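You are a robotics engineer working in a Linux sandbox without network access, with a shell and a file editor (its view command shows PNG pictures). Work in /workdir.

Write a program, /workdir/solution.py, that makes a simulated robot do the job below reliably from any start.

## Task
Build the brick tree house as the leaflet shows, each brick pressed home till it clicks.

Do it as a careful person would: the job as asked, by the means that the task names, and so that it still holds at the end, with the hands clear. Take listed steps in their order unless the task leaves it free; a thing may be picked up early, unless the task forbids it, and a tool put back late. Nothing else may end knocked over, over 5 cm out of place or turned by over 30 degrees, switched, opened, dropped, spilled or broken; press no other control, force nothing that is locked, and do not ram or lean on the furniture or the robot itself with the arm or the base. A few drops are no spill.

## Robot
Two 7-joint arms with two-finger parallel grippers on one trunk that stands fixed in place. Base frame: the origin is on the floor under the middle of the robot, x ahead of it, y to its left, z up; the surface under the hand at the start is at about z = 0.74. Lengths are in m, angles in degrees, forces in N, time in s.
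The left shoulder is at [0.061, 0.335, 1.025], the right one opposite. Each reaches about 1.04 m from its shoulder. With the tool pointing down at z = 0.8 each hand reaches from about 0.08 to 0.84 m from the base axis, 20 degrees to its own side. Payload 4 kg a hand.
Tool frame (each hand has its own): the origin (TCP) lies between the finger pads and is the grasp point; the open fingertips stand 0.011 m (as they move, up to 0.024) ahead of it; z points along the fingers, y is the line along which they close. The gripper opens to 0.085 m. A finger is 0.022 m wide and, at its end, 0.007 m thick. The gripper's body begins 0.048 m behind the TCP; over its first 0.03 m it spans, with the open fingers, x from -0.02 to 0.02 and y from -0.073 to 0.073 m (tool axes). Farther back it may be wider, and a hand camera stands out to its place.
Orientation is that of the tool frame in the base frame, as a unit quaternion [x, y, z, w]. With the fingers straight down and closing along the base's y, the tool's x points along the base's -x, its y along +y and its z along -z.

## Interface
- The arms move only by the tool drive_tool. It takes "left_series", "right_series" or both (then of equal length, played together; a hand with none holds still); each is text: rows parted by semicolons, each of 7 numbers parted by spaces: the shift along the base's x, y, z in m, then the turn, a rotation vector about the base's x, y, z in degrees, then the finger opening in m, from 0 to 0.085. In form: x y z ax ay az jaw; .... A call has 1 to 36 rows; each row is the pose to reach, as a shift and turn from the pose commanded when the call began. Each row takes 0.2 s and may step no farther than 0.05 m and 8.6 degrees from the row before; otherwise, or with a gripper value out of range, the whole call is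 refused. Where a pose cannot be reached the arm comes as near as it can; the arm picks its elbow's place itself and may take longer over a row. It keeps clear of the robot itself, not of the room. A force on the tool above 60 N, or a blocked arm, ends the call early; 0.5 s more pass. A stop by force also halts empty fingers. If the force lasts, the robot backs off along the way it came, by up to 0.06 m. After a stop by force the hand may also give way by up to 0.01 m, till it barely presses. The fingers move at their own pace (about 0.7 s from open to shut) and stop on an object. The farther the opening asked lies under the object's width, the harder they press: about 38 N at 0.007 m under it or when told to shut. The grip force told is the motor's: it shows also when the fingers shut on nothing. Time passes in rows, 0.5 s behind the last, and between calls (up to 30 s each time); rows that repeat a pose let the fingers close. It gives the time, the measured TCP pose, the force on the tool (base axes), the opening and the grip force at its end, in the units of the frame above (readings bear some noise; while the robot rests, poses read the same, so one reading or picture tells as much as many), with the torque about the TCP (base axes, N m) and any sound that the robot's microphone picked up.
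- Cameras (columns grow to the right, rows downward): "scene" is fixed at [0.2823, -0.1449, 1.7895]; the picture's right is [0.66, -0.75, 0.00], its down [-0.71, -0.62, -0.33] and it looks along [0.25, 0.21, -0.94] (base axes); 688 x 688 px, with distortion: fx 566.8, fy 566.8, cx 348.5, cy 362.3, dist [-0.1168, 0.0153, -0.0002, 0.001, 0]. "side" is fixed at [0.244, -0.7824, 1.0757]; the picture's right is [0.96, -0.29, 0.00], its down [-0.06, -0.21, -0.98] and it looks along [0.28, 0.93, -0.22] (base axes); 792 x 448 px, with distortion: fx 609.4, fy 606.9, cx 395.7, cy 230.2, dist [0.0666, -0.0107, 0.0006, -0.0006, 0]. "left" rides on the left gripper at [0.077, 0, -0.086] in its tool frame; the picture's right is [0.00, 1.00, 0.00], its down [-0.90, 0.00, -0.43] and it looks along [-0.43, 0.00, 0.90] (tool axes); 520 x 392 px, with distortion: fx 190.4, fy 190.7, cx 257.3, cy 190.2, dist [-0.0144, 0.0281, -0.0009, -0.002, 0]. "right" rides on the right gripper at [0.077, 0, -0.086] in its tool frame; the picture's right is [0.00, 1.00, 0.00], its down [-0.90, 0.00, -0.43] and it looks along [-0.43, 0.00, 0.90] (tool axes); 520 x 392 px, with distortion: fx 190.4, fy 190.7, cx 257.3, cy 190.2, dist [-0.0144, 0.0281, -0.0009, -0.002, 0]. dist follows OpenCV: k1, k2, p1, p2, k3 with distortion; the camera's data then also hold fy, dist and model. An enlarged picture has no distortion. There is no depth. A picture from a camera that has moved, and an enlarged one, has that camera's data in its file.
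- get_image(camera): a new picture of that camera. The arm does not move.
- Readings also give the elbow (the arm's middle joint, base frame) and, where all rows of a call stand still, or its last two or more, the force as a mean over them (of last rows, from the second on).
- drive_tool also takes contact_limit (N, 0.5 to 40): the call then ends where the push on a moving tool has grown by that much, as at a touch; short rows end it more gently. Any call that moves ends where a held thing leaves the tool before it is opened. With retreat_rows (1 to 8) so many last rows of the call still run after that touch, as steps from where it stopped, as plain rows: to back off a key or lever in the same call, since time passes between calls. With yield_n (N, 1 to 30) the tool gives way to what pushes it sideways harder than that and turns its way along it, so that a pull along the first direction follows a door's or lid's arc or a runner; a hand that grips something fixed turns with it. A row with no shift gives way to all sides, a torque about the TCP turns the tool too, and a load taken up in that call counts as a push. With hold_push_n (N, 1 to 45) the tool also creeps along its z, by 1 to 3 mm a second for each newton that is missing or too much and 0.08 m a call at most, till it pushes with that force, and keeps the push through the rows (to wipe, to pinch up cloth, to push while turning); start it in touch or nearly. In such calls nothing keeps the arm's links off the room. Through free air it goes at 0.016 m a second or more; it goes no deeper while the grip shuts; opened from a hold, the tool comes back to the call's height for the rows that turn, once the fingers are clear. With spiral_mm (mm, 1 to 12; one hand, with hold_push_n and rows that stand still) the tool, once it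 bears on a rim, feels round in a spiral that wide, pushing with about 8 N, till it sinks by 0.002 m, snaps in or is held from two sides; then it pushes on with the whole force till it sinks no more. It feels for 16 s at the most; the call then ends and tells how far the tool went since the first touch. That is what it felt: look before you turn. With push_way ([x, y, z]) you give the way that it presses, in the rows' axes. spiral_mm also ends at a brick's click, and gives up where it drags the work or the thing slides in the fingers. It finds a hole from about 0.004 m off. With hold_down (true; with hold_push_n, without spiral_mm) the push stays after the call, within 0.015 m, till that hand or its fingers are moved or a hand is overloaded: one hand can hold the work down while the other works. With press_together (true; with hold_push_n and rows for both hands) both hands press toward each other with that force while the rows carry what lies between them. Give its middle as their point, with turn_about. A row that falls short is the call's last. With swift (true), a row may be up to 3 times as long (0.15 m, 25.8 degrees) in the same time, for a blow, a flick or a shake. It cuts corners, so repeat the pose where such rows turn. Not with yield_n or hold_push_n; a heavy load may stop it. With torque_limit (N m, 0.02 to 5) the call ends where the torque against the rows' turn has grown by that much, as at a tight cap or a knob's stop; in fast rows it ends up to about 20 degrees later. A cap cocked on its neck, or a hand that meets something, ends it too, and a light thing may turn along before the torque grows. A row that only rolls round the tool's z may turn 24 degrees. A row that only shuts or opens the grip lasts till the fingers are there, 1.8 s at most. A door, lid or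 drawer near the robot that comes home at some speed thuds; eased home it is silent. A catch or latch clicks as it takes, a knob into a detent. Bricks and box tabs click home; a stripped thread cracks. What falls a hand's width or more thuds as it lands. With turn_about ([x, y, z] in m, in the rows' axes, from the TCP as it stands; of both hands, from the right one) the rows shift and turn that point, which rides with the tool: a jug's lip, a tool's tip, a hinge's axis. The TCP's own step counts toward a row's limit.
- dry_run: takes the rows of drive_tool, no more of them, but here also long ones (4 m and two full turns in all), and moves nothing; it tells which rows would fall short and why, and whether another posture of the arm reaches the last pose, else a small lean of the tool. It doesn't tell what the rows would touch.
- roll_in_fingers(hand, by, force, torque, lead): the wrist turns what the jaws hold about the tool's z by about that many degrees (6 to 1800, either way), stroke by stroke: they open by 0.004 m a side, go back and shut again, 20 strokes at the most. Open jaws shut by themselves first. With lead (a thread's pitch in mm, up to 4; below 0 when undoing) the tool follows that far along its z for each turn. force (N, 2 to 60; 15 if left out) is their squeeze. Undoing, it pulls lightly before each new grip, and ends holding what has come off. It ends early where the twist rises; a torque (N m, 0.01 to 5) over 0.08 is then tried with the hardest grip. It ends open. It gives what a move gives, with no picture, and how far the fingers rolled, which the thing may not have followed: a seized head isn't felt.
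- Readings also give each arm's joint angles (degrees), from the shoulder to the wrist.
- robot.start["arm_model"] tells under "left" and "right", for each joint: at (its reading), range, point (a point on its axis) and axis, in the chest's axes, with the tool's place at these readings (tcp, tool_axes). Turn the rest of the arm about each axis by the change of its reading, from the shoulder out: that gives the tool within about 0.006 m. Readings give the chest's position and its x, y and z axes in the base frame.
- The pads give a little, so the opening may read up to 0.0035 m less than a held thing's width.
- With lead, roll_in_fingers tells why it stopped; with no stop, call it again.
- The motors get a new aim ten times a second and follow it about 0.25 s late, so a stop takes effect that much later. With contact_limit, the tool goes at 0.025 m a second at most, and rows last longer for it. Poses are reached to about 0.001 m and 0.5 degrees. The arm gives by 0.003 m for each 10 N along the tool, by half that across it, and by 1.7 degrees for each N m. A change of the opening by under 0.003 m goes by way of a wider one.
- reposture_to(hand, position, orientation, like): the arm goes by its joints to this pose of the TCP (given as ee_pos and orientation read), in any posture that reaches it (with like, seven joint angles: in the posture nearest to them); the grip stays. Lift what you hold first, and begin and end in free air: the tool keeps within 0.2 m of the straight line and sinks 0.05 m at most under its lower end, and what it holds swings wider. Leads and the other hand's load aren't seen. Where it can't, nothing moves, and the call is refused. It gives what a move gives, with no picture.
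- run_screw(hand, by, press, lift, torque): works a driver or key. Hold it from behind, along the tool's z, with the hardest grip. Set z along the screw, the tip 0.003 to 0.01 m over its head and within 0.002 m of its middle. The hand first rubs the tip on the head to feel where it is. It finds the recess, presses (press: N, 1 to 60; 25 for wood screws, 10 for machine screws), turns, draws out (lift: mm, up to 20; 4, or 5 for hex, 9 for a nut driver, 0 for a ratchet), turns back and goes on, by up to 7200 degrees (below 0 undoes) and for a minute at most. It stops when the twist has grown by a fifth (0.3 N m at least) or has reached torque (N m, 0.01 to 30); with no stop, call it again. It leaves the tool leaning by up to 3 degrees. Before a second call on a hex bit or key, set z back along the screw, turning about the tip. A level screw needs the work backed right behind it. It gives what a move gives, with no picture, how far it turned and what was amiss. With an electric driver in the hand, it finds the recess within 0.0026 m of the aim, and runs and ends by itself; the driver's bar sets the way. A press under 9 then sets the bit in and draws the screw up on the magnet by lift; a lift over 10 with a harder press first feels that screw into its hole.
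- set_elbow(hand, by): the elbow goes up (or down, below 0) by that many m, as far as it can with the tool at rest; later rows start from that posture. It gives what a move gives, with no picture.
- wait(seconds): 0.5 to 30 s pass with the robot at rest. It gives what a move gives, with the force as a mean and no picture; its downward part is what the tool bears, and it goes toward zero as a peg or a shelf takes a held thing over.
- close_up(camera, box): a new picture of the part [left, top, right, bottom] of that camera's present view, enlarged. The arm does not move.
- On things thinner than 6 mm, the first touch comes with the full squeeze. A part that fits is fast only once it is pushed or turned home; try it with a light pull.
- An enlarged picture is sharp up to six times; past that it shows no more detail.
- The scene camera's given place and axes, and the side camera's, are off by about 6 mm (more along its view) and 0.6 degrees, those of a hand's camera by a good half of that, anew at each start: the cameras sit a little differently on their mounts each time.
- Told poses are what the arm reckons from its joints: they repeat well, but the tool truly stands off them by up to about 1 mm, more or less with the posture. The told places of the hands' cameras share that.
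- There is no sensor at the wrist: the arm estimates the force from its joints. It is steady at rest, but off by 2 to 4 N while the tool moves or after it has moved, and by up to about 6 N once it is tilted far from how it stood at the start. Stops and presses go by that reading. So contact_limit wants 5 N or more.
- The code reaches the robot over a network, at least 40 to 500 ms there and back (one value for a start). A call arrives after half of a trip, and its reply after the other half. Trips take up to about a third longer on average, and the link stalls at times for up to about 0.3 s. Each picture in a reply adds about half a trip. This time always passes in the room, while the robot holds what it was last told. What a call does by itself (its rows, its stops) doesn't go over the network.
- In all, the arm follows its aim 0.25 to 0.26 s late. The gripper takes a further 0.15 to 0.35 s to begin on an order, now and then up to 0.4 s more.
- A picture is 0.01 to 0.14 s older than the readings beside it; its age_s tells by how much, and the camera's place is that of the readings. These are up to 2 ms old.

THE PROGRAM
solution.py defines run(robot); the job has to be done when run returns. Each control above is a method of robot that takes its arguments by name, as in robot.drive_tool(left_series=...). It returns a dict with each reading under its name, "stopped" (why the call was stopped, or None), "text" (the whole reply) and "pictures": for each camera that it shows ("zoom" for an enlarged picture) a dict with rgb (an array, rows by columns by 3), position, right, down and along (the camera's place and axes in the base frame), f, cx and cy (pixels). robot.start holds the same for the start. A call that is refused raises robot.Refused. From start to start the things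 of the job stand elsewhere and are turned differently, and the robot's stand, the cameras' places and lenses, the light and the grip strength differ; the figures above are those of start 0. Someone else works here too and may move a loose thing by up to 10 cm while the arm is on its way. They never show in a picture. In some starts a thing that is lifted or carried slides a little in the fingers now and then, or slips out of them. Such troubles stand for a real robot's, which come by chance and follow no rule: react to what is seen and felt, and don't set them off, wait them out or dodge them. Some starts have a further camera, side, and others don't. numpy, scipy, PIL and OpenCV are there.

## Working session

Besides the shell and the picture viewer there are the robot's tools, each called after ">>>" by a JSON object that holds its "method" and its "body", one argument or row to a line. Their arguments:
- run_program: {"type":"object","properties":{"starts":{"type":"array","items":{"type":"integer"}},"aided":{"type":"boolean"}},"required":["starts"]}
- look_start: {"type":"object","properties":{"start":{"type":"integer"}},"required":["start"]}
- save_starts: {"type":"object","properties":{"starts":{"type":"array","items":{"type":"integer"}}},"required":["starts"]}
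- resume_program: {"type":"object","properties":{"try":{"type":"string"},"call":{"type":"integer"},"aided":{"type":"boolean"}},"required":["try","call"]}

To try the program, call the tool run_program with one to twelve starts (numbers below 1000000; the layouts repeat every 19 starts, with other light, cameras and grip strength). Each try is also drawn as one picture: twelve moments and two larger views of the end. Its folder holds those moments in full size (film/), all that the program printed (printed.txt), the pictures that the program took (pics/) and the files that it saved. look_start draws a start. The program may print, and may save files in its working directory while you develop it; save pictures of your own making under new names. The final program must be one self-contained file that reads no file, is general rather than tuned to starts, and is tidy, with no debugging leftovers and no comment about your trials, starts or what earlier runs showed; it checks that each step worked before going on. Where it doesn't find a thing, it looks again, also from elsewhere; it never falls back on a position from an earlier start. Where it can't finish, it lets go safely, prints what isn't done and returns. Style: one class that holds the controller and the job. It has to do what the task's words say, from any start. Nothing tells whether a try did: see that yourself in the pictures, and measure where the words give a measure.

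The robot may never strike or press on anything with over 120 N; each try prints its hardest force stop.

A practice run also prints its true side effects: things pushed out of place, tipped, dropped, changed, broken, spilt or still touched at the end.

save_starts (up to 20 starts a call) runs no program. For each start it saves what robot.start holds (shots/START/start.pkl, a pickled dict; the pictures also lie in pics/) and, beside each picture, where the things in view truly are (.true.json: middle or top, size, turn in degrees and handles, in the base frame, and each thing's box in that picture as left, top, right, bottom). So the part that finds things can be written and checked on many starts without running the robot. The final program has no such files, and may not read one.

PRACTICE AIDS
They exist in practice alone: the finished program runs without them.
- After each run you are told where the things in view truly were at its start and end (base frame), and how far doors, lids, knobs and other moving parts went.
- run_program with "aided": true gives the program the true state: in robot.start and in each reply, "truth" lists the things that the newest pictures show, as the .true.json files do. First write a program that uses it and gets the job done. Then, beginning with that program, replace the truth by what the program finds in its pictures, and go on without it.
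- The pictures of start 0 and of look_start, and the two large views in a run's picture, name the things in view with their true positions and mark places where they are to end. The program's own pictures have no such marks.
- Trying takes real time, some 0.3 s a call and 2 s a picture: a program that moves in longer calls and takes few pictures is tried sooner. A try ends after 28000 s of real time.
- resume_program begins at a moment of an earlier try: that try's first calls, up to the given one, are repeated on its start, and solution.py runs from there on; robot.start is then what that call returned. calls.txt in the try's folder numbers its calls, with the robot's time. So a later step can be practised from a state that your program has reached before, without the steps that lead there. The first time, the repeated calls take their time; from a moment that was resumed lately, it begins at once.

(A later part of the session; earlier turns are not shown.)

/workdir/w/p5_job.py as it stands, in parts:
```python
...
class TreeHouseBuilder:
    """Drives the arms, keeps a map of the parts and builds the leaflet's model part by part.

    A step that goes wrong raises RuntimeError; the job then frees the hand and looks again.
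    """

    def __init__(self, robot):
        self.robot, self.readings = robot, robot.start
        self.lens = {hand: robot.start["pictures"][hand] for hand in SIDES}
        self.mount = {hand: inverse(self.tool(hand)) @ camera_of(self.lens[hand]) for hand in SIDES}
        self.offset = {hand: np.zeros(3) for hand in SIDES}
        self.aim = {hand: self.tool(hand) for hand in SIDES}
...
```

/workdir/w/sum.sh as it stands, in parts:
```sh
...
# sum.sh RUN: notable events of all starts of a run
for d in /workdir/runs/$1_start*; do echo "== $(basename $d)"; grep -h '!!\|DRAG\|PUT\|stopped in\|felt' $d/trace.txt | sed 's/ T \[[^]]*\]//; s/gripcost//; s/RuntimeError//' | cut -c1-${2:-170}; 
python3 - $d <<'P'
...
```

>>> {"method": "run_program", "body": {
  "starts": [38,39,40,46],
  "aided": true
}}

```text
start 38: the simulator could not run this start; take another

start 39: the program ran to its end; ended at 2210 s after 1248 calls; force stops 0; side effects: none; picture: runs/020_start39/film.png
truly, at the start (base frame, m): green base plate middle [0.54, 0.252, 0.756], turned 4.0 degrees; brown two-by-two brick middle [0.733, 0.566, 0.763], turned -52.0 degrees; brown two-by-two brick middle [0.748, 0.258, 0.763], turned -56.0 degrees; brown two-by-two brick middle [0.704, -0.243, 0.763], turned -16.0 degrees; brown two-by-two brick middle [0.829, 0.206, 0.763], turned 75.0 degrees; orange two-by-eight building plate middle [0.617, -0.264, 0.756], turned -97.0 degrees; red two-by-four brick middle [0.477, -0.036, 0.761], turned -50.0 degrees; brown two-by-two brick middle [0.461, 0.115, 0.752], turned 5.0 degrees; yellow two-by-two brick middle [0.713, 0.353, 0.763], turned -13.0 degrees; red two-by-two brick middle [0.765, -0.064, 0.763], turned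 96.0 degrees; brown two-by-two brick middle [0.566, 0.54, 0.763], turned -101.0 degrees; blue two-by-two sloped brick middle [0.493, 0.369, 0.763], turned -120.0 degrees; blue two-by-two sloped brick middle [0.684, -0.16, 0.763], turned 161.0 degrees; green two-by-six brick middle [0.734, 0.088, 0.763], turned -34.0 degrees; light green two-by-four brick middle [0.542, 0.098, 0.763], turned 126.0 degrees; green two-by-two brick middle [0.617, 0.027, 0.763], turned -28.0 degrees
truly, at the end (base frame, m): green base plate middle [0.582, 0.25, 0.756], turned 4.0 degrees; brown two-by-two brick middle [0.63, 0.253, 0.788], turned 4.0 degrees; brown two-by-two brick middle [0.535, 0.247, 0.788], turned -86.0 degrees; brown two-by-two brick middle [0.63, 0.257, 0.837], turned 99.0 degrees; brown two-by-two brick middle [0.63, 0.253, 0.814], turned -176.0 degrees; orange two-by-eight building plate middle [0.582, 0.25, 0.801], turned 4.0 degrees; red two-by-four brick middle [0.551, 0.248, 0.814], turned 4.0 degrees; brown two-by-two brick middle [0.63, 0.254, 0.769], turned -86.0 degrees; yellow two-by-two brick middle [0.535, 0.247, 0.833], turned -86.0 degrees; red two-by-two brick middle [0.567, 0.249, 0.833], turned -176.0 degrees; brown two-by-two brick middle [0.535, 0.247, 0.769], turned -86.0 degrees; blue two-by-two sloped brick middle [0.493, 0.369, 0.763], turned -120.0 degrees; blue two-by-two sloped brick middle [0.684, -0.16, 0.763], turned 161.0 degrees; green two-by-six brick middle [0.734, 0.088, 0.763], turned -34.0 degrees; light green two-by-four brick middle [0.542, 0.098, 0.763], turned 126.0 degrees; green two-by-two brick middle [0.617, 0.027, 0.763], turned -28.0 degrees
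Trying again: the brown 2x2 is not between the fingers.
Trying again: the brown 2x2 is not between the fingers.
Trying again: the red 2x4 is not between the fingers.
Trying again: the brown 2x2 is not between the fingers.
Trying again: the yellow 2x2 is not between the fingers.
Trying again: the brown 2x2 is not between the fingers.
Stopped: the next step won't succeed. Not built in: brown 2x2, blue slope, blue slope, green 2x6, light green 2x4, green 2x2.
real 2913 cpu 557 sim 2210 pics 316 calls 1248

start 40: the program ran to its end; ended at 2044 s after 1014 calls; force stops 0; side effects: none; picture: runs/020_start40/film.png
truly, at the start (base frame, m): green base plate middle [0.493, 0.126, 0.756], turned 6.0 degrees; brown two-by-two brick middle [0.469, 0.231, 0.757], turned -7.0 degrees; brown two-by-two brick middle [0.705, 0.366, 0.763], turned -33.0 degrees; brown two-by-two brick middle [0.753, -0.092, 0.763], turned -100.0 degrees; brown two-by-two brick middle [0.566, 0.58, 0.763], turned -100.0 degrees; orange two-by-eight building plate middle [0.708, -0.253, 0.756], turned 116.0 degrees; red two-by-four brick middle [0.621, -0.211, 0.763], turned 106.0 degrees; brown two-by-two brick middle [0.647, 0.567, 0.763], turned 156.0 degrees; yellow two-by-two brick middle [0.465, 0.383, 0.752], turned 105.0 degrees; red two-by-two brick middle [0.465, 0.027, 0.757], turned -171.0 degrees; brown two-by-two brick middle [0.534, 0.355, 0.763], turned -81.0 degrees; blue two-by-two sloped brick middle [0.743, 0.511, 0.763], turned -102.0 degrees; blue two-by-two sloped brick middle [0.792, 0.184, 0.763], turned 139.0 degrees; green two-by-six brick middle [0.565, 0.246, 0.763], turned 166.0 degrees; light green two-by-four brick middle [0.83,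 0.074, 0.763], turned 112.0 degrees; green two-by-two brick middle [0.699, 0.259, 0.763], turned 97.0 degrees
truly, at the end (base frame, m): green base plate middle [0.588, 0.129, 0.756], turned 6.0 degrees; brown two-by-two brick middle [0.469, 0.231, 0.757], turned -6.0 degrees; brown two-by-two brick middle [0.54, 0.124, 0.769], turned 6.0 degrees; brown two-by-two brick middle [0.62, 0.128, 0.818], turned -89.0 degrees; brown two-by-two brick middle [0.635, 0.133, 0.788], turned 6.0 degrees; orange two-by-eight building plate middle [0.588, 0.129, 0.801], turned -174.0 degrees; red two-by-four brick middle [0.556, 0.125, 0.814], turned 6.0 degrees; brown two-by-two brick middle [0.54, 0.124, 0.788], turned 96.0 degrees; yellow two-by-two brick middle [0.465, 0.383, 0.752], turned 105.0 degrees; red two-by-two brick middle [0.465, 0.027, 0.757], turned -171.0 degrees; brown two-by-two brick middle [0.635, 0.133, 0.769], turned -174.0 degrees; blue two-by-two sloped brick middle [0.743, 0.511, 0.763], turned -102.0 degrees; blue two-by-two sloped brick middle [0.792, 0.184, 0.763], turned 139.0 degrees; green two-by-six brick middle [0.565, 0.246, 0.763], turned 166.0 degrees; light green two-by-four brick middle [0.83, 0.074, 0.763], turned 112.0 degrees; green two-by-two brick middle [0.699, 0.259, 0.763], turned 97.0 degrees
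Trying again: the brown 2x2 is not between the fingers.
Trying again: the brown 2x2 is not between the fingers.
Trying again: the red 2x4 is not between the fingers.
Trying again: the brown 2x2 is not between the fingers.
Stopped: the next step won't succeed. Not built in: brown 2x2, yellow 2x2, red 2x2, brown 2x2, blue slope, blue slope, green 2x6, light green 2x4, green 2x2.
real 2793 cpu 648 sim 2044 pics 270 calls 1014

start 46: the program ran to its end; ended at 2800 s after 1649 calls; force stops 0; side effects: none; picture: runs/020_start46/film.png
truly, at the start (base frame, m): green base plate middle [0.634, 0.162, 0.756], turned -175.0 degrees; brown two-by-two brick middle [0.472, 0.34, 0.759], turned -55.0 degrees; brown two-by-two brick middle [0.621, 0.582, 0.763], turned 106.0 degrees; brown two-by-two brick middle [0.753, -0.178, 0.763], turned -30.0 degrees; brown two-by-two brick middle [0.833, 0.189, 0.763], turned -82.0 degrees; orange two-by-eight building plate middle [0.545, -0.194, 0.756], turned 103.0 degrees; red two-by-four brick middle [0.673, -0.189, 0.763], turned -166.0 degrees; brown two-by-two brick middle [0.463, 0.191, 0.752], turned -7.0 degrees; yellow two-by-two brick middle [0.472, 0.25, 0.759], turned 118.0 degrees; red two-by-two brick middle [0.713, -0.022, 0.763], turned -159.0 degrees; brown two-by-two brick middle [0.543, 0.322, 0.763], turned 64.0 degrees; blue two-by-two sloped brick middle [0.698, 0.529, 0.763], turned -71.0 degrees; blue two-by-two sloped brick middle [0.723, -0.277, 0.763], turned -50.0 degrees; green two-by-six brick middle [0.49, 0.415, 0.763], turned 147.0 degrees; light green two-by-four brick middle [0.785, 0.068, 0.763], turned -158.0 degrees; green two-by-two brick middle [0.668, 0.253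, 0.763], turned 122.0 degrees
truly, at the end (base frame, m): green base plate middle [0.608, 0.186, 0.756], turned -174.0 degrees; brown two-by-two brick middle [0.656, 0.192, 0.814], turned 96.0 degrees; brown two-by-two brick middle [0.656, 0.192, 0.769], turned 96.0 degrees; brown two-by-two brick middle [0.656, 0.192, 0.833], turned -84.0 degrees; brown two-by-two brick middle [0.656, 0.192, 0.788], turned 6.0 degrees; orange two-by-eight building plate middle [0.608, 0.186, 0.801], turned 6.0 degrees; red two-by-four brick middle [0.577, 0.183, 0.814], turned -174.0 degrees; brown two-by-two brick middle [0.561, 0.181, 0.788], turned 96.0 degrees; yellow two-by-two brick middle [0.561, 0.181, 0.833], turned 6.0 degrees; red two-by-two brick middle [0.593, 0.185, 0.833], turned -84.0 degrees; brown two-by-two brick middle [0.561, 0.181, 0.769], turned 96.0 degrees; blue two-by-two sloped brick middle [0.568, 0.105, 0.757], turned -124.0 degrees; blue two-by-two sloped brick middle [0.561, 0.181, 0.852], turned -174.0 degrees; green two-by-six brick middle [0.49, 0.415, 0.763], turned 147.0 degrees; light green two-by-four brick middle [0.785, 0.068, 0.763], turned -158.0 degrees; green two-by-two brick middle [0.666, 0.26, 0.763], turned 108.0 degrees
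Trying again: the brown 2x2 is not between the fingers.
Trying again: the brown 2x2 is not between the fingers.
Trying again: the orange 2x8 is not between the fingers.
Trying again: the red 2x4 is not between the fingers.
Trying again: the brown 2x2 is not between the fingers.
Trying again: the yellow 2x2 is not between the fingers.
Trying again: the brown 2x2 is not between the fingers.
Trying again: the blue slope is not between the fingers.
Trying again: the blue slope is not between the fingers.
Stopped: the next step won't succeed. Not built in: blue slope, green 2x6, light green 2x4, green 2x2.
real 3783 cpu 697 sim 2800 pics 394 calls 1649
```

```bash
cd /workdir/runs; for s in 39 40 46; do echo == $s; grep -h '!!\|FALLEN\|TAKE\|DRAG\|PRESSED' 020_start$s/trace.txt | sed 's/gripcost.*open//; s/RuntimeError//' | cut -c1-150 | awk '{k=$3" "$4" "$5; if (k==p && ++n>2) next; if (k!=p) n=0; p=k; print}' | head -75; done
```

```text
== 39
   96 c57   DRAG base plate@[540 254 755] tilt0 yaw4 m0.60 [46.3 -0.1 -0. ]
  118 c70   TAKE brown 2x2@[565 542 761] tilt0 yaw-11 m0.75 left lean 0  0.048 SEAT 0
  140 c87     PRESSED 0 sunk -0.4 F 14 grip 38.1 clicked
  146 c95   TAKE brown 2x2@[461 116 750] tilt0 yaw5 m0.76 left lean 0  0.048 SEAT 1
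  159 c105  !! DROP brown 2x2 [-11.8   7.5]
  160 c106  !! drive ('the brown 2x2 is not between the fingers')
  169 c114  TAKE brown 2x2@[623 265 771] tilt0 yaw5 m0.72 left lean 7  0.048 SEAT 1
  189 c129    PRESSED 1 sunk -0.3 F 18 grip 31.6 clicked
  200 c138  TAKE brown 2x2@[748 260 761] tilt0 yaw34 m0.86 left lean 0  0.048 SEAT 2
  220 c155    PRESSED 2 sunk 0.1 F 11 grip 31.8 clicked
  228 c163  TAKE brown 2x2@[732 568 761] tilt0 yaw38 m0.76 left lean 8  0.048 SEAT 3
  240 c173  !! DROP brown 2x2 [ 30.4 -32. ]
  241 c174  !! drive ('the brown 2x2 is not between the fingers')
  250 c182  TAKE brown 2x2@[663 224 772] tilt0 yaw6 m0.72 left lean 0  0.048 SEAT 3
  267 c196    PRESSED 3 sunk -0.1 F 11 grip 31.8 clicked
  280 c206  TAKE orange 2x8@[ 617 -263  754] tilt0 yaw83 m0.79 right lean 0  0.048 PUT orange 2x8@[ 561 -126  754] tilt0 yaw80 m0.60
  301 c221  TAKE orange 2x8@[ 562 -126  754] tilt0 yaw80 m0.73 left lean 0  0.048 SEAT 4
  324 c237    PRESSED 4 sunk -0.1 F 25 grip 32.3 clicked
  331 c245  TAKE red 2x4@[478 -35 759] tilt17 yaw130 m0.83 left lean 13  0.048 SEAT 5
  344 c255  !! DROP red 2x4 [ 3.6 -6. ]
  345 c256  !! drive ('the red 2x4 is not between the fingers')
        FALLEN red 2x4 red 2x4@[560 244 816] tilt0 yaw4 m0.80 24s
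  388 c270  TAKE red 2x4@[560 244 816] tilt0 yaw4 m0.79 left lean 8  0.048 SEAT 5
  406 c285    PRESSED 5 sunk 0.3 F 20 grip 31.6 clicked
  417 c294  TAKE brown 2x2@[829 208 761] tilt0 yaw75 m0.84 left lean 15  0.048 SEAT 6
  429 c304  !! DROP brown 2x2 [-10.9  32.6]
  430 c305  !! drive ('the brown 2x2 is not between the fingers')
  443 c314  TAKE brown 2x2@[623 288 771] tilt0 yaw4 m0.81 left lean 8  0.048 SEAT 6
  482 c341    PRESSED 6 sunk 0.6 F 28 grip 31.5 clicked
  489 c349  TAKE yellow 2x2@[713 355 761] tilt0 yaw77 m0.82 left lean 0  0.048 SEAT 7
  501 c359  !! DROP yellow 2x2 [-1.5 -1.5]
  502 c360  !! drive ('the yellow 2x2 is not between the fingers')
        FALLEN yellow 2x2 yellow 2x2@[532 248 835] tilt1 yaw3 m0.81 4s
  524 c374  TAKE yellow 2x2@[533 247 835] tilt0 yaw3 m0.86 left lean 8  0.048 SEAT 7
  542 c388    PRESSED 7 sunk -0.3 F 14 grip 31.7 clicked
  554 c398  TAKE red 2x2@[765 -63 761] tilt0 yaw5 m0.76 right lean 15  0.048 PUT red 2x2@[581 -46 761] tilt0 yaw40 m0.60
  576 c413  TAKE red 2x2@[582 -45 761] tilt0 yaw40 m0.86 left lean 0  0.048 SEAT 8
  600 c433    PRESSED 8 sunk 0.2 F 11 grip 31.3 clicked
  615 c443  TAKE brown 2x2@[ 704 -242  761] tilt0 yaw73 m0.79 right lean 0  0.048 PUT brown 2x2@[541 -86 761] tilt0 yaw100 m0.60
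  639 c458  TAKE brown 2x2@[542 -84 761] tilt0 yaw100 m0.88 left lean 0  0.048 SEAT 9
  652 c468  !! DROP brown 2x2 [ 4.7 -6.6]
  653 c469  !! drive ('the brown 2x2 is not between the fingers')
        FALLEN brown 2x2 brown 2x2@[596 263 772] tilt1 yaw4 m0.81 8s
        FALLEN brown 2x2 brown 2x2@[597 263 771] tilt0 yaw4 m0.83 7s
        FALLEN brown 2x2 brown 2x2@[597 263 772] tilt1 yaw4 m0.85 6s
        FALLEN brown 2x2 brown 2x2@[597 263 772] tilt1 yaw4 m0.82 7s
        FALLEN brown 2x2 brown 2x2@[596 263 771] tilt1 yaw4 m0.83 7s
        FALLEN brown 2x2 brown 2x2@[597 263 772] tilt1 yaw4 m0.84 7s
        FALLEN brown 2x2 brown 2x2@[598 263 772] tilt1 yaw4 m0.86 6s
        FALLEN brown 2x2 brown 2x2@[597 263 772] tilt1 yaw4 m0.83 7s
        FALLEN brown 2x2 brown 2x2@[598 263 772] tilt1 yaw4 m0.84 6s
        FALLEN brown 2x2 brown 2x2@[581 262 772] tilt1 yaw5 m0.86 6s
        FALLEN brown 2x2 brown 2x2@[597 263 772] tilt2 yaw3 m0.83 7s
        FALLEN brown 2x2 brown 2x2@[582 262 772] tilt2 yaw5 m0.83 7s
        FALLEN brown 2x2 brown 2x2@[576 261 772] tilt1 yaw4 m0.83 7s
        FALLEN brown 2x2 brown 2x2@[597 263 771] tilt1 yaw4 m0.83 8s
        FALLEN brown 2x2 brown 2x2@[597 263 771] tilt2 yaw3 m0.84 6s
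        FALLEN brown 2x2 brown 2x2@[597 263 771] tilt0 yaw4 m0.84 7s
        FALLEN brown 2x2 brown 2x2@[596 263 771] tilt1 yaw4 m0.79 6s
        FALLEN brown 2x2 brown 2x2@[597 263 771] tilt1 yaw4 m0.82 5s
        FALLEN brown 2x2 brown 2x2@[597 263 771] tilt1 yaw4 m0.85 5s
        FALLEN brown 2x2 brown 2x2@[596 263 771] tilt1 yaw4 m0.86 6s
        FALLEN brown 2x2 brown 2x2@[596 263 771] tilt1 yaw4 m0.82 7s
        FALLEN brown 2x2 brown 2x2@[597 263 771] tilt0 yaw4 m0.84 6s
        FALLEN brown 2x2 brown 2x2@[595 263 772] tilt1 yaw5 m0.85 6s
        FALLEN brown 2x2 brown 2x2@[597 263 771] tilt1 yaw4 m0.84 7s
        FALLEN brown 2x2 brown 2x2@[597 263 771] tilt0 yaw4 m0.83 5s
== 40
  101 c57   DRAG base plate@[493 127 755] tilt1 yaw6 m0.60 [93.4  3.2 -0. ]
  126 c70   TAKE brown 2x2@[704 366 761] tilt0 yaw56 m0.79 left lean 0  0.048 SEAT 0
  147 c84     PRESSED 0 sunk 0.1 F 11 grip 42.0 clicked
  155 c92   TAKE brown 2x2@[533 355 761] tilt0 yaw8 m0.76 left lean 0  0.048 SEAT 1
  169 c102  !! DROP brown 2x2 [-11.5  -6.8]
  171 c103  !! drive ('the brown 2x2 is not between the fingers')
  183 c111  TAKE brown 2x2@[622 125 771] tilt0 yaw8 m0.71 left lean 0  0.048 SEAT 1
  213 c131    PRESSED 1 sunk 0.1 F 27 grip 35.1 clicked
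  226 c140  TAKE brown 2x2@[646 567 761] tilt0 yaw66 m0.86 left lean 0  0.048 SEAT 2
  247 c155    PRESSED 2 sunk 0.5 F 18 grip 34.9 clicked
  258 c163  TAKE brown 2x2@[565 579 761] tilt0 yaw80 m0.80 left lean 0  0.048 SEAT 3
  273 c173  !! DROP brown 2x2 [-22.  -26.3]
  274 c174  !! drive ('the brown 2x2 is not between the fingers')
        FALLEN brown 2x2 brown 2x2@[515 133 775] tilt92 yaw95 m0.45 7s
        FALLEN brown 2x2 brown 2x2@[630 133 799] tilt103 yaw-83 m0.48 6s
  347 c205  TAKE brown 2x2@[609 110 776] tilt50 yaw7 m0.66 right lean 28  0.048 PUT brown 2x2@[601  10 761] tilt0 yaw120 m0.60
  380 c221  TAKE brown 2x2@[602   9 761] tilt0 yaw120 m0.86 left lean 0  0.048 SEAT 3
  402 c236    PRESSED 3 sunk -0.1 F 15 grip 34.6 clicked
  418 c246  TAKE orange 2x8@[ 708 -254  754] tilt0 yaw116 m0.73 right lean 0  0.048 SEAT 4
  444 c263    PRESSED 4 sunk -0.3 F 21 grip 35.7 clicked
  453 c271  TAKE red 2x4@[ 621 -211  761] tilt0 yaw106 m0.83 right lean 0  0.048 SEAT 5
  469 c281  !! DROP red 2x4 [ 8.6 -5.5]
  470 c282  !! drive ('the red 2x4 is not between the fingers')
        FALLEN red 2x4 red 2x4@[564 119 816] tilt1 yaw7 m0.78 31s
  531 c302  TAKE red 2x4@[564 119 816] tilt0 yaw7 m0.78 left lean 0  0.048 SEAT 5
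  554 c318    PRESSED 5 sunk -0.2 F 23 grip 34.6 clicked
  567 c328  TAKE brown 2x2@[753 -92 761] tilt0 yaw-10 m0.79 right lean 8  0.048 SEAT 6
  581 c338  !! DROP brown 2x2 [-9.9 -4.9]
  582 c339  !! drive ('the brown 2x2 is not between the fingers')
        FALLEN brown 2x2 brown 2x2@[605 141 771] tilt2 yaw6 m0.88 5s
        FALLEN brown 2x2 brown 2x2@[600 141 770] tilt2 yaw4 m0.87 5s
        FALLEN brown 2x2 brown 2x2@[600 141 771] tilt2 yaw4 m0.83 6s
        FALLEN brown 2x2 brown 2x2@[589 139 772] tilt177 yaw-175 m0.79 6s
        FALLEN brown 2x2 brown 2x2@[600 141 771] tilt2 yaw4 m0.86 5s
        FALLEN brown 2x2 brown 2x2@[600 140 772] tilt2 yaw4 m0.80 6s
        FALLEN brown 2x2 brown 2x2@[620 152 779] tilt90 yaw-0 m0.78 6s
        FALLEN brown 2x2 brown 2x2@[601 140 773] tilt2 yaw4 m0.83 7s
        FALLEN brown 2x2 brown 2x2@[600 140 773] tilt2 yaw4 m0.78 5s
        FALLEN brown 2x2 brown 2x2@[587 140 770] tilt2 yaw6 m0.84 6s
        FALLEN brown 2x2 brown 2x2@[602 141 771] tilt2 yaw6 m0.79 6s
        FALLEN brown 2x2 brown 2x2@[601 141 771] tilt2 yaw4 m0.82 6s
        FALLEN brown 2x2 brown 2x2@[604 141 771] tilt2 yaw6 m0.88 6s
        FALLEN brown 2x2 brown 2x2@[604 141 771] tilt2 yaw6 m0.86 6s
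        FALLEN brown 2x2 brown 2x2@[588 140 771] tilt0 yaw5 m0.88 6s
        FALLEN brown 2x2 brown 2x2@[601 141 771] tilt2 yaw6 m0.82 5s
        FALLEN brown 2x2 brown 2x2@[585 138 773] tilt2 yaw6 m0.85 6s
        FALLEN brown 2x2 brown 2x2@[603 141 771] tilt2 yaw6 m0.83 6s
        FALLEN brown 2x2 brown 2x2@[601 141 771] tilt2 yaw4 m0.83 6s
        FALLEN brown 2x2 brown 2x2@[605 141 770] tilt2 yaw6 m0.88 6s
        FALLEN brown 2x2 brown 2x2@[604 141 770] tilt2 yaw6 m0.88 5s
        FALLEN brown 2x2 brown 2x2@[588 138 773] tilt1 yaw5 m0.79 6s
        FALLEN brown 2x2 brown 2x2@[600 140 771] tilt1 yaw5 m0.84 5s
        FALLEN brown 2x2 brown 2x2@[600 140 772] tilt2 yaw4 m0.77 5s
        FALLEN brown 2x2 brown 2x2@[590 139 772] tilt2 yaw6 m0.86 4s
        FALLEN brown 2x2 brown 2x2@[603 141 771] tilt1 yaw4 m0.80 6s
        FALLEN brown 2x2 brown 2x2@[604 141 770] tilt2 yaw6 m0.88 5s
        FALLEN brown 2x2 brown 2x2@[605 141 770] tilt2 yaw6 m0.87 6s
        FALLEN brown 2x2 brown 2x2@[601 141 771] tilt1 yaw5 m0.82 6s
== 46
  100 c62   TAKE brown 2x2@[541 322 761] tilt0 yaw64 m0.82 left lean 0  0.048 SEAT 0
  117 c77     PRESSED 0 sunk -0.2 F 17 grip 24.8 clicked
  125 c85   TAKE brown 2x2@[620 582 761] tilt0 yaw16 m0.79 left lean 0  0.048 SEAT 1
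  137 c95   !! DROP brown 2x2 [-11.8   7.5]
  138 c96   !! drive ('the brown 2x2 is not between the fingers')
  147 c104  TAKE brown 2x2@[670 174 771] tilt0 yaw7 m0.71 left lean 7  0.048 SEAT 1
  167 c120    PRESSED 1 sunk 0.2 F 19 grip 24.7 clicked
  174 c128  TAKE brown 2x2@[462 192 750] tilt0 yaw-8 m0.80 left lean 0  0.048 SEAT 2
  193 c143    PRESSED 2 sunk -0.0 F 18 grip 24.7 clicked
  199 c151  TAKE brown 2x2@[832 189 761] tilt0 yaw8 m0.79 left lean 15  0.048 SEAT 3
  212 c161  !! DROP brown 2x2 [ 30.4 -32. ]
  214 c162  !! drive ('the brown 2x2 is not between the fingers')
  224 c170  TAKE brown 2x2@[714 134 772] tilt0 yaw1 m0.74 left lean 0  0.048 SEAT 3
  244 c185    PRESSED 3 sunk -0.3 F 15 grip 25.2 clicked
  251 c193  TAKE orange 2x8@[ 543 -194  754] tilt0 yaw103 m0.77 left lean 8  0.048 SEAT 4
  258 c198  !! drive ('the orange 2x8 is not between the fingers')
  279 c210  TAKE orange 2x8@[ 546 -194  754] tilt0 yaw103 m0.84 right lean 15  0.048 SEAT 4
  303 c228    PRESSED 4 sunk 1.2 F 22 grip 25.7 clicked
  309 c236  TAKE red 2x4@[ 674 -189  761] tilt0 yaw14 m0.82 right lean 7  0.048 SEAT 5
  322 c246  !! DROP red 2x4 [ 3.6 -6. ]
  323 c247  !! drive ('the red 2x4 is not between the fingers')
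        FALLEN red 2x4 red 2x4@[606 153 817] tilt1 yaw6 m0.78 27s
  378 c267  TAKE red 2x4@[606 153 816] tilt0 yaw6 m0.77 left lean 0  0.048 SEAT 5
  399 c286    PRESSED 5 sunk 0.9 F 23 grip 24.5 clicked
  407 c294  TAKE brown 2x2@[472 340 757] tilt21 yaw38 m0.89 left lean 13  0.048 PUT brown 2x2@[541 310 761] tilt0 yaw0 m0.60
  427 c307  TAKE brown 2x2@[542 310 761] tilt0 yaw-1 m0.77 left lean 0  0.048 SEAT 6
  439 c317  !! DROP brown 2x2 [-10.9  32.6]
  441 c318  !! drive ('the brown 2x2 is not between the fingers')
  451 c326  DRAG brown 2x2@[664 199 771] tilt0 yaw39 m0.79 [-83.1  71.2  -0. ]
  475 c338  TAKE brown 2x2@[610 241 766] tilt21 yaw28 m0.79 left lean 21  0.048 SEAT 6
  488 c346     !! GAUGE none
  512 c362    PRESSED 6 sunk 0.9 F 25 grip 28.9 clicked
  524 c372  TAKE yellow 2x2@[473 250 757] tilt22 yaw31 m0.83 right lean 19  0.048 SEAT 7
  538 c382  !! DROP yellow 2x2 [-1.5 -1.5]
  540 c383  !! drive ('the yellow 2x2 is not between the fingers')
        FALLEN yellow 2x2 yellow 2x2@[556 176 836] tilt0 yaw4 m0.80 4s
  566 c399  TAKE yellow 2x2@[556 176 836] tilt0 yaw4 m0.84 left lean 0  0.048 SEAT 7
  582 c414    PRESSED 7 sunk -0.1 F 18 grip 24.5 clicked
  590 c422  TAKE red 2x2@[712 -22 761] tilt0 yaw21 m0.87 left lean 8  0.048 SEAT 8
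  616 c444    PRESSED 8 sunk 0.4 F 24 grip 24.4 clicked
  630 c454  TAKE brown 2x2@[ 753 -178  761] tilt0 yaw60 m0.82 right lean 7  0.048 PUT brown 2x2@[581 -50 761] tilt0 yaw60 m0.60
  654 c469  TAKE brown 2x2@[579 -49 761] tilt0 yaw60 m0.85 left lean 0  0.048 SEAT 9
  666 c479  !! DROP brown 2x2 [ 4.7 -6.6]
  667 c480  !! drive ('the brown 2x2 is not between the fingers')
        FALLEN brown 2x2 brown 2x2@[626 208 774] tilt90 yaw8 m0.77 8s
        FALLEN brown 2x2 brown 2x2@[626 208 774] tilt90 yaw6 m0.78 8s
        FALLEN brown 2x2 brown 2x2@[623 196 771] tilt2 yaw6 m0.83 8s
        FALLEN brown 2x2 brown 2x2@[620 195 772] tilt2 yaw6 m0.77 8s
        FALLEN brown 2x2 brown 2x2@[620 196 770] tilt2 yaw6 m0.81 9s
        FALLEN brown 2x2 brown 2x2@[621 196 771] tilt2 yaw6 m0.80 8s
        FALLEN brown 2x2 brown 2x2@[621 196 772] tilt2 yaw6 m0.81 8s
        FALLEN brown 2x2 brown 2x2@[623 196 772] tilt1 yaw7 m0.79 7s
        FALLEN brown 2x2 brown 2x2@[625 208 775] tilt90 yaw8 m0.78 8s
        FALLEN brown 2x2 brown 2x2@[624 196 772] tilt2 yaw6 m0.75 8s
        FALLEN brown 2x2 brown 2x2@[620 195 772] tilt2 yaw6 m0.81 6s
        FALLEN brown 2x2 brown 2x2@[621 196 771] tilt2 yaw6 m0.74 7s
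        FALLEN brown 2x2 brown 2x2@[623 196 771] tilt2 yaw6 m0.81 8s
        FALLEN brown 2x2 brown 2x2@[625 196 773] tilt2 yaw7 m0.80 8s
        FALLEN brown 2x2 brown 2x2@[621 196 769] tilt2 yaw6 m0.79 8s
        FALLEN brown 2x2 brown 2x2@[623 196 773] tilt2 yaw6 m0.81 6s
        FALLEN brown 2x2 brown 2x2@[620 195 773] tilt2 yaw6 m0.76 8s
        FALLEN brown 2x2 brown 2x2@[621 196 771] tilt2 yaw6 m0.79 6s
        FALLEN brown 2x2 brown 2x2@[621 196 771] tilt2 yaw6 m0.79 6s
        FALLEN brown 2x2 brown 2x2@[621 206 776] tilt90 yaw5 m0.77 8s
        FALLEN brown 2x2 brown 2x2@[628 197 772] tilt2 yaw8 m0.83 7s
        FALLEN brown 2x2 brown 2x2@[622 196 770] tilt2 yaw6 m0.77 6s
        FALLEN brown 2x2 brown 2x2@[657 190 834] tilt3 yaw7 m0.77 7s
 2195 c1263 TAKE brown 2x2@[657 191 836] tilt0 yaw5 m0.78 left lean 7  0.048 SEAT 9
 2216 c1279   PRESSED 9 sunk 0.7 F 22 grip 24.8 clicked
 2230 c1289 TAKE blue slope@[697 528 761] tilt0 yaw-72 m0.86 left lean 0  0.048 SEAT 10
 2240 c1296 !! drive ('the blue slope is not between the fingers')
 2251 c1305 TAKE blue slope@[646 405 761] tilt0 yaw-109 m0.83 left lean 0  0.048 SEAT 10
 2262 c1315 !! DROP blue slope [ 3.4 -9.1]
 2264 c1316 !! drive ('the blue slope is not between the fingers')
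 2276 c1326 TAKE blue slope@[ 723 -277  761] tilt0 yaw-51 m0.79 right lean 7  0.048 SEAT 10
```

```bash
cd /workdir/runs; ls -la --time-style=full-iso . | tail -8; ls -la --time-style=full-iso 020_start38 020_start39 020_start46 | head -50; tail -5 020_start38/trace.txt; ps aux | head -20
```

```text
drwxr-xr-x  4 agent agent 4096 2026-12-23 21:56:28.640093968 +0000 019_start34
drwxr-xr-x  4 agent agent 4096 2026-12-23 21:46:17.568068194 +0000 019_start35
drwxr-xr-x  4 agent agent 4096 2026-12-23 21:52:18.076083399 +0000 019_start36
drwxr-xr-x  4 agent agent 4096 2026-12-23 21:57:20.476096154 +0000 019_start37
drwxr-xr-x  4 agent agent 4096 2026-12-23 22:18:11.404148916 +0000 020_start38
drwxr-xr-x  4 agent agent 4096 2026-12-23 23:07:47.220274431 +0000 020_start39
drwxr-xr-x  4 agent agent 4096 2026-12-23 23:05:35.720268885 +0000 020_start40
drwxr-xr-x  4 agent agent 4096 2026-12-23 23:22:57.928312843 +0000 020_start46
020_start38:
total 116
drwxr-xr-x  4 agent agent  4096 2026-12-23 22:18:11.404148916 +0000 .
drwxr-xr-x 46 agent agent  4096 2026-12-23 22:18:10.564148881 +0000 ..
drwxr-xr-x  2 agent agent  4096 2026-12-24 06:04:51.145329899 +0000 .link
drwxr-xr-x  2 agent agent  4096 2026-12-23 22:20:31.542164573 +0000 pics
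-rw-r--r--  1 agent agent     0 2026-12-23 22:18:11.112441230 +0000 printed.txt
-rw-r--r--  1 agent agent 95422 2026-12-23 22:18:10.570746523 +0000 solution.py
-rw-r--r--  1 agent agent  3179 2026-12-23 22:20:31.616154830 +0000 trace.txt

020_start39:
total 74324
drwxr-xr-x  4 agent agent     4096 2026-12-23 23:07:47.220274431 +0000 .
drwxr-xr-x 46 agent agent     4096 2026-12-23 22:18:10.564148881 +0000 ..
-rw-r--r--  1 agent agent    27748 1970-01-01 00:00:00.000000000 +0000 calls.txt
drwxr-xr-x  2 agent agent     4096 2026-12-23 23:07:42.328274225 +0000 film
-rw-r--r--  1 agent agent  1006453 1970-01-01 00:00:00.000000000 +0000 film.png
-rw-r--r--  1 agent agent 74864430 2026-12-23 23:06:43.160271729 +0000 log.pkl
drwxr-xr-x  2 agent agent    20480 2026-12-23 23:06:37.612066569 +0000 pics
-rw-r--r--  1 agent agent      508 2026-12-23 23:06:43.160271729 +0000 printed.txt
-rw-r--r--  1 agent agent    95422 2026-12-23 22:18:09.068053648 +0000 solution.py
-rw-r--r--  1 agent agent    62618 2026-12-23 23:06:38.260271522 +0000 trace.txt

020_start46:
total 101676
drwxr-xr-x  4 agent agent      4096 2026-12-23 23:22:57.928312843 +0000 .
drwxr-xr-x 46 agent agent      4096 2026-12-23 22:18:10.564148881 +0000 ..
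-rw-r--r--  1 agent agent     37290 1970-01-01 00:00:00.000000000 +0000 calls.txt
drwxr-xr-x  2 agent agent      4096 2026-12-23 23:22:57.788312837 +0000 film
-rw-r--r--  1 agent agent   1065640 1970-01-01 00:00:00.000000000 +0000 film.png
-rw-r--r--  1 agent agent 102750816 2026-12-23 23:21:13.412308435 +0000 log.pkl
drwxr-xr-x  2 agent agent     32768 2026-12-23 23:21:04.279259277 +0000 pics
-rw-r--r--  1 agent agent       656 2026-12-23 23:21:13.412308435 +0000 printed.txt
-rw-r--r--  1 agent agent     95422 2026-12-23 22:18:09.822428368 +0000 solution.py
-rw-r--r--  1 agent agent     96766 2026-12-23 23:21:05.116308085 +0000 trace.txt
  106 c54      plate fit 0.79 rim 0.88 n 2177 moved [-1.4  0.8  4.2] [ 0.5 -0.3  1.7]
  106 c54      plate fit 0.79 rim 0.88 n 2174 moved [-2.5 -0.1  4.1] [ 0.5 -0.3 -3.5]
  106 c54      plate fit 0.79 rim 0.88 n 2175 moved [-2.5 -0.1  4.1] [ 0.5 -0.4 -3.5]
  106 c54   plate base plate@[594  19 755] tilt1 yaw85 m0.60
  114 c57     pic 15 inspect right [686. -65. 761.] 0.13
USER       PID %CPU %MEM    VSZ   RSS TTY      STAT START   TIME COMMAND
root         1  0.2  0.3  66008 13508 ?        S<Ll Dec23   2:00 /process_api --firecracker-init --addr 0.0.0.0:2024 --max-ws-buffer-size 32768 --block-local-connections --log-vsock-port 5002 --control-vsock-port 5001 --listen-vsock-port 2024 --tcp-readiness-only --auth-required
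root         2  0.0  0.0      0     0 ?        S    Dec23   0:00 [kthreadd]
root         3  0.0  0.0      0     0 ?        S    Dec23   0:00 [pool_workqueue_release]
root         4  0.0  0.0      0     0 ?        I<   Dec23   0:00 [kworker/R-rcu_gp]
root         5  0.0  0.0      0     0 ?        I<   Dec23   0:00 [kworker/R-sync_wq]
root         6  0.0  0.0      0     0 ?        I<   Dec23   0:00 [kworker/R-kvfree_rcu_reclaim]
root         7  0.0  0.0      0     0 ?        I<   Dec23   0:00 [kworker/R-slub_flushwq]
root         8  0.0  0.0      0     0 ?        I<   Dec23   0:00 [kworker/R-netns]
root        10  0.0  0.0      0     0 ?        I<   Dec23   0:00 [kworker/0:0H-kblockd]
root        13  0.0  0.0      0     0 ?        I<   Dec23   0:00 [kworker/R-mm_percpu_wq]
root        14  0.0  0.0      0     0 ?        S    Dec23   0:00 [ksoftirqd/0]
root        15  0.0  0.0      0     0 ?        I    Dec23   0:02 [rcu_preempt]
root        16  0.0  0.0      0     0 ?        S    Dec23   0:00 [rcu_exp_par_gp_kthread_worker/0]
root        17  0.0  0.0      0     0 ?        S    Dec23   0:00 [rcu_exp_gp_kthread_worker]
root        18  0.0  0.0      0     0 ?        S    Dec23   0:00 [migration/0]
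root        19  0.0  0.0      0     0 ?        I<   Dec23   0:00 [kworker/R-vmap_drain]
root        20  0.0  0.0      0     0 ?        I<   Dec23   0:00 [kworker/R-vmap_drain_helpers]
root        21  0.0  0.0      0     0 ?        S    Dec23   0:00 [cpuhp/0]
root        22  0.0  0.0      0     0 ?        S    Dec23   0:00 [cpuhp/1]
```

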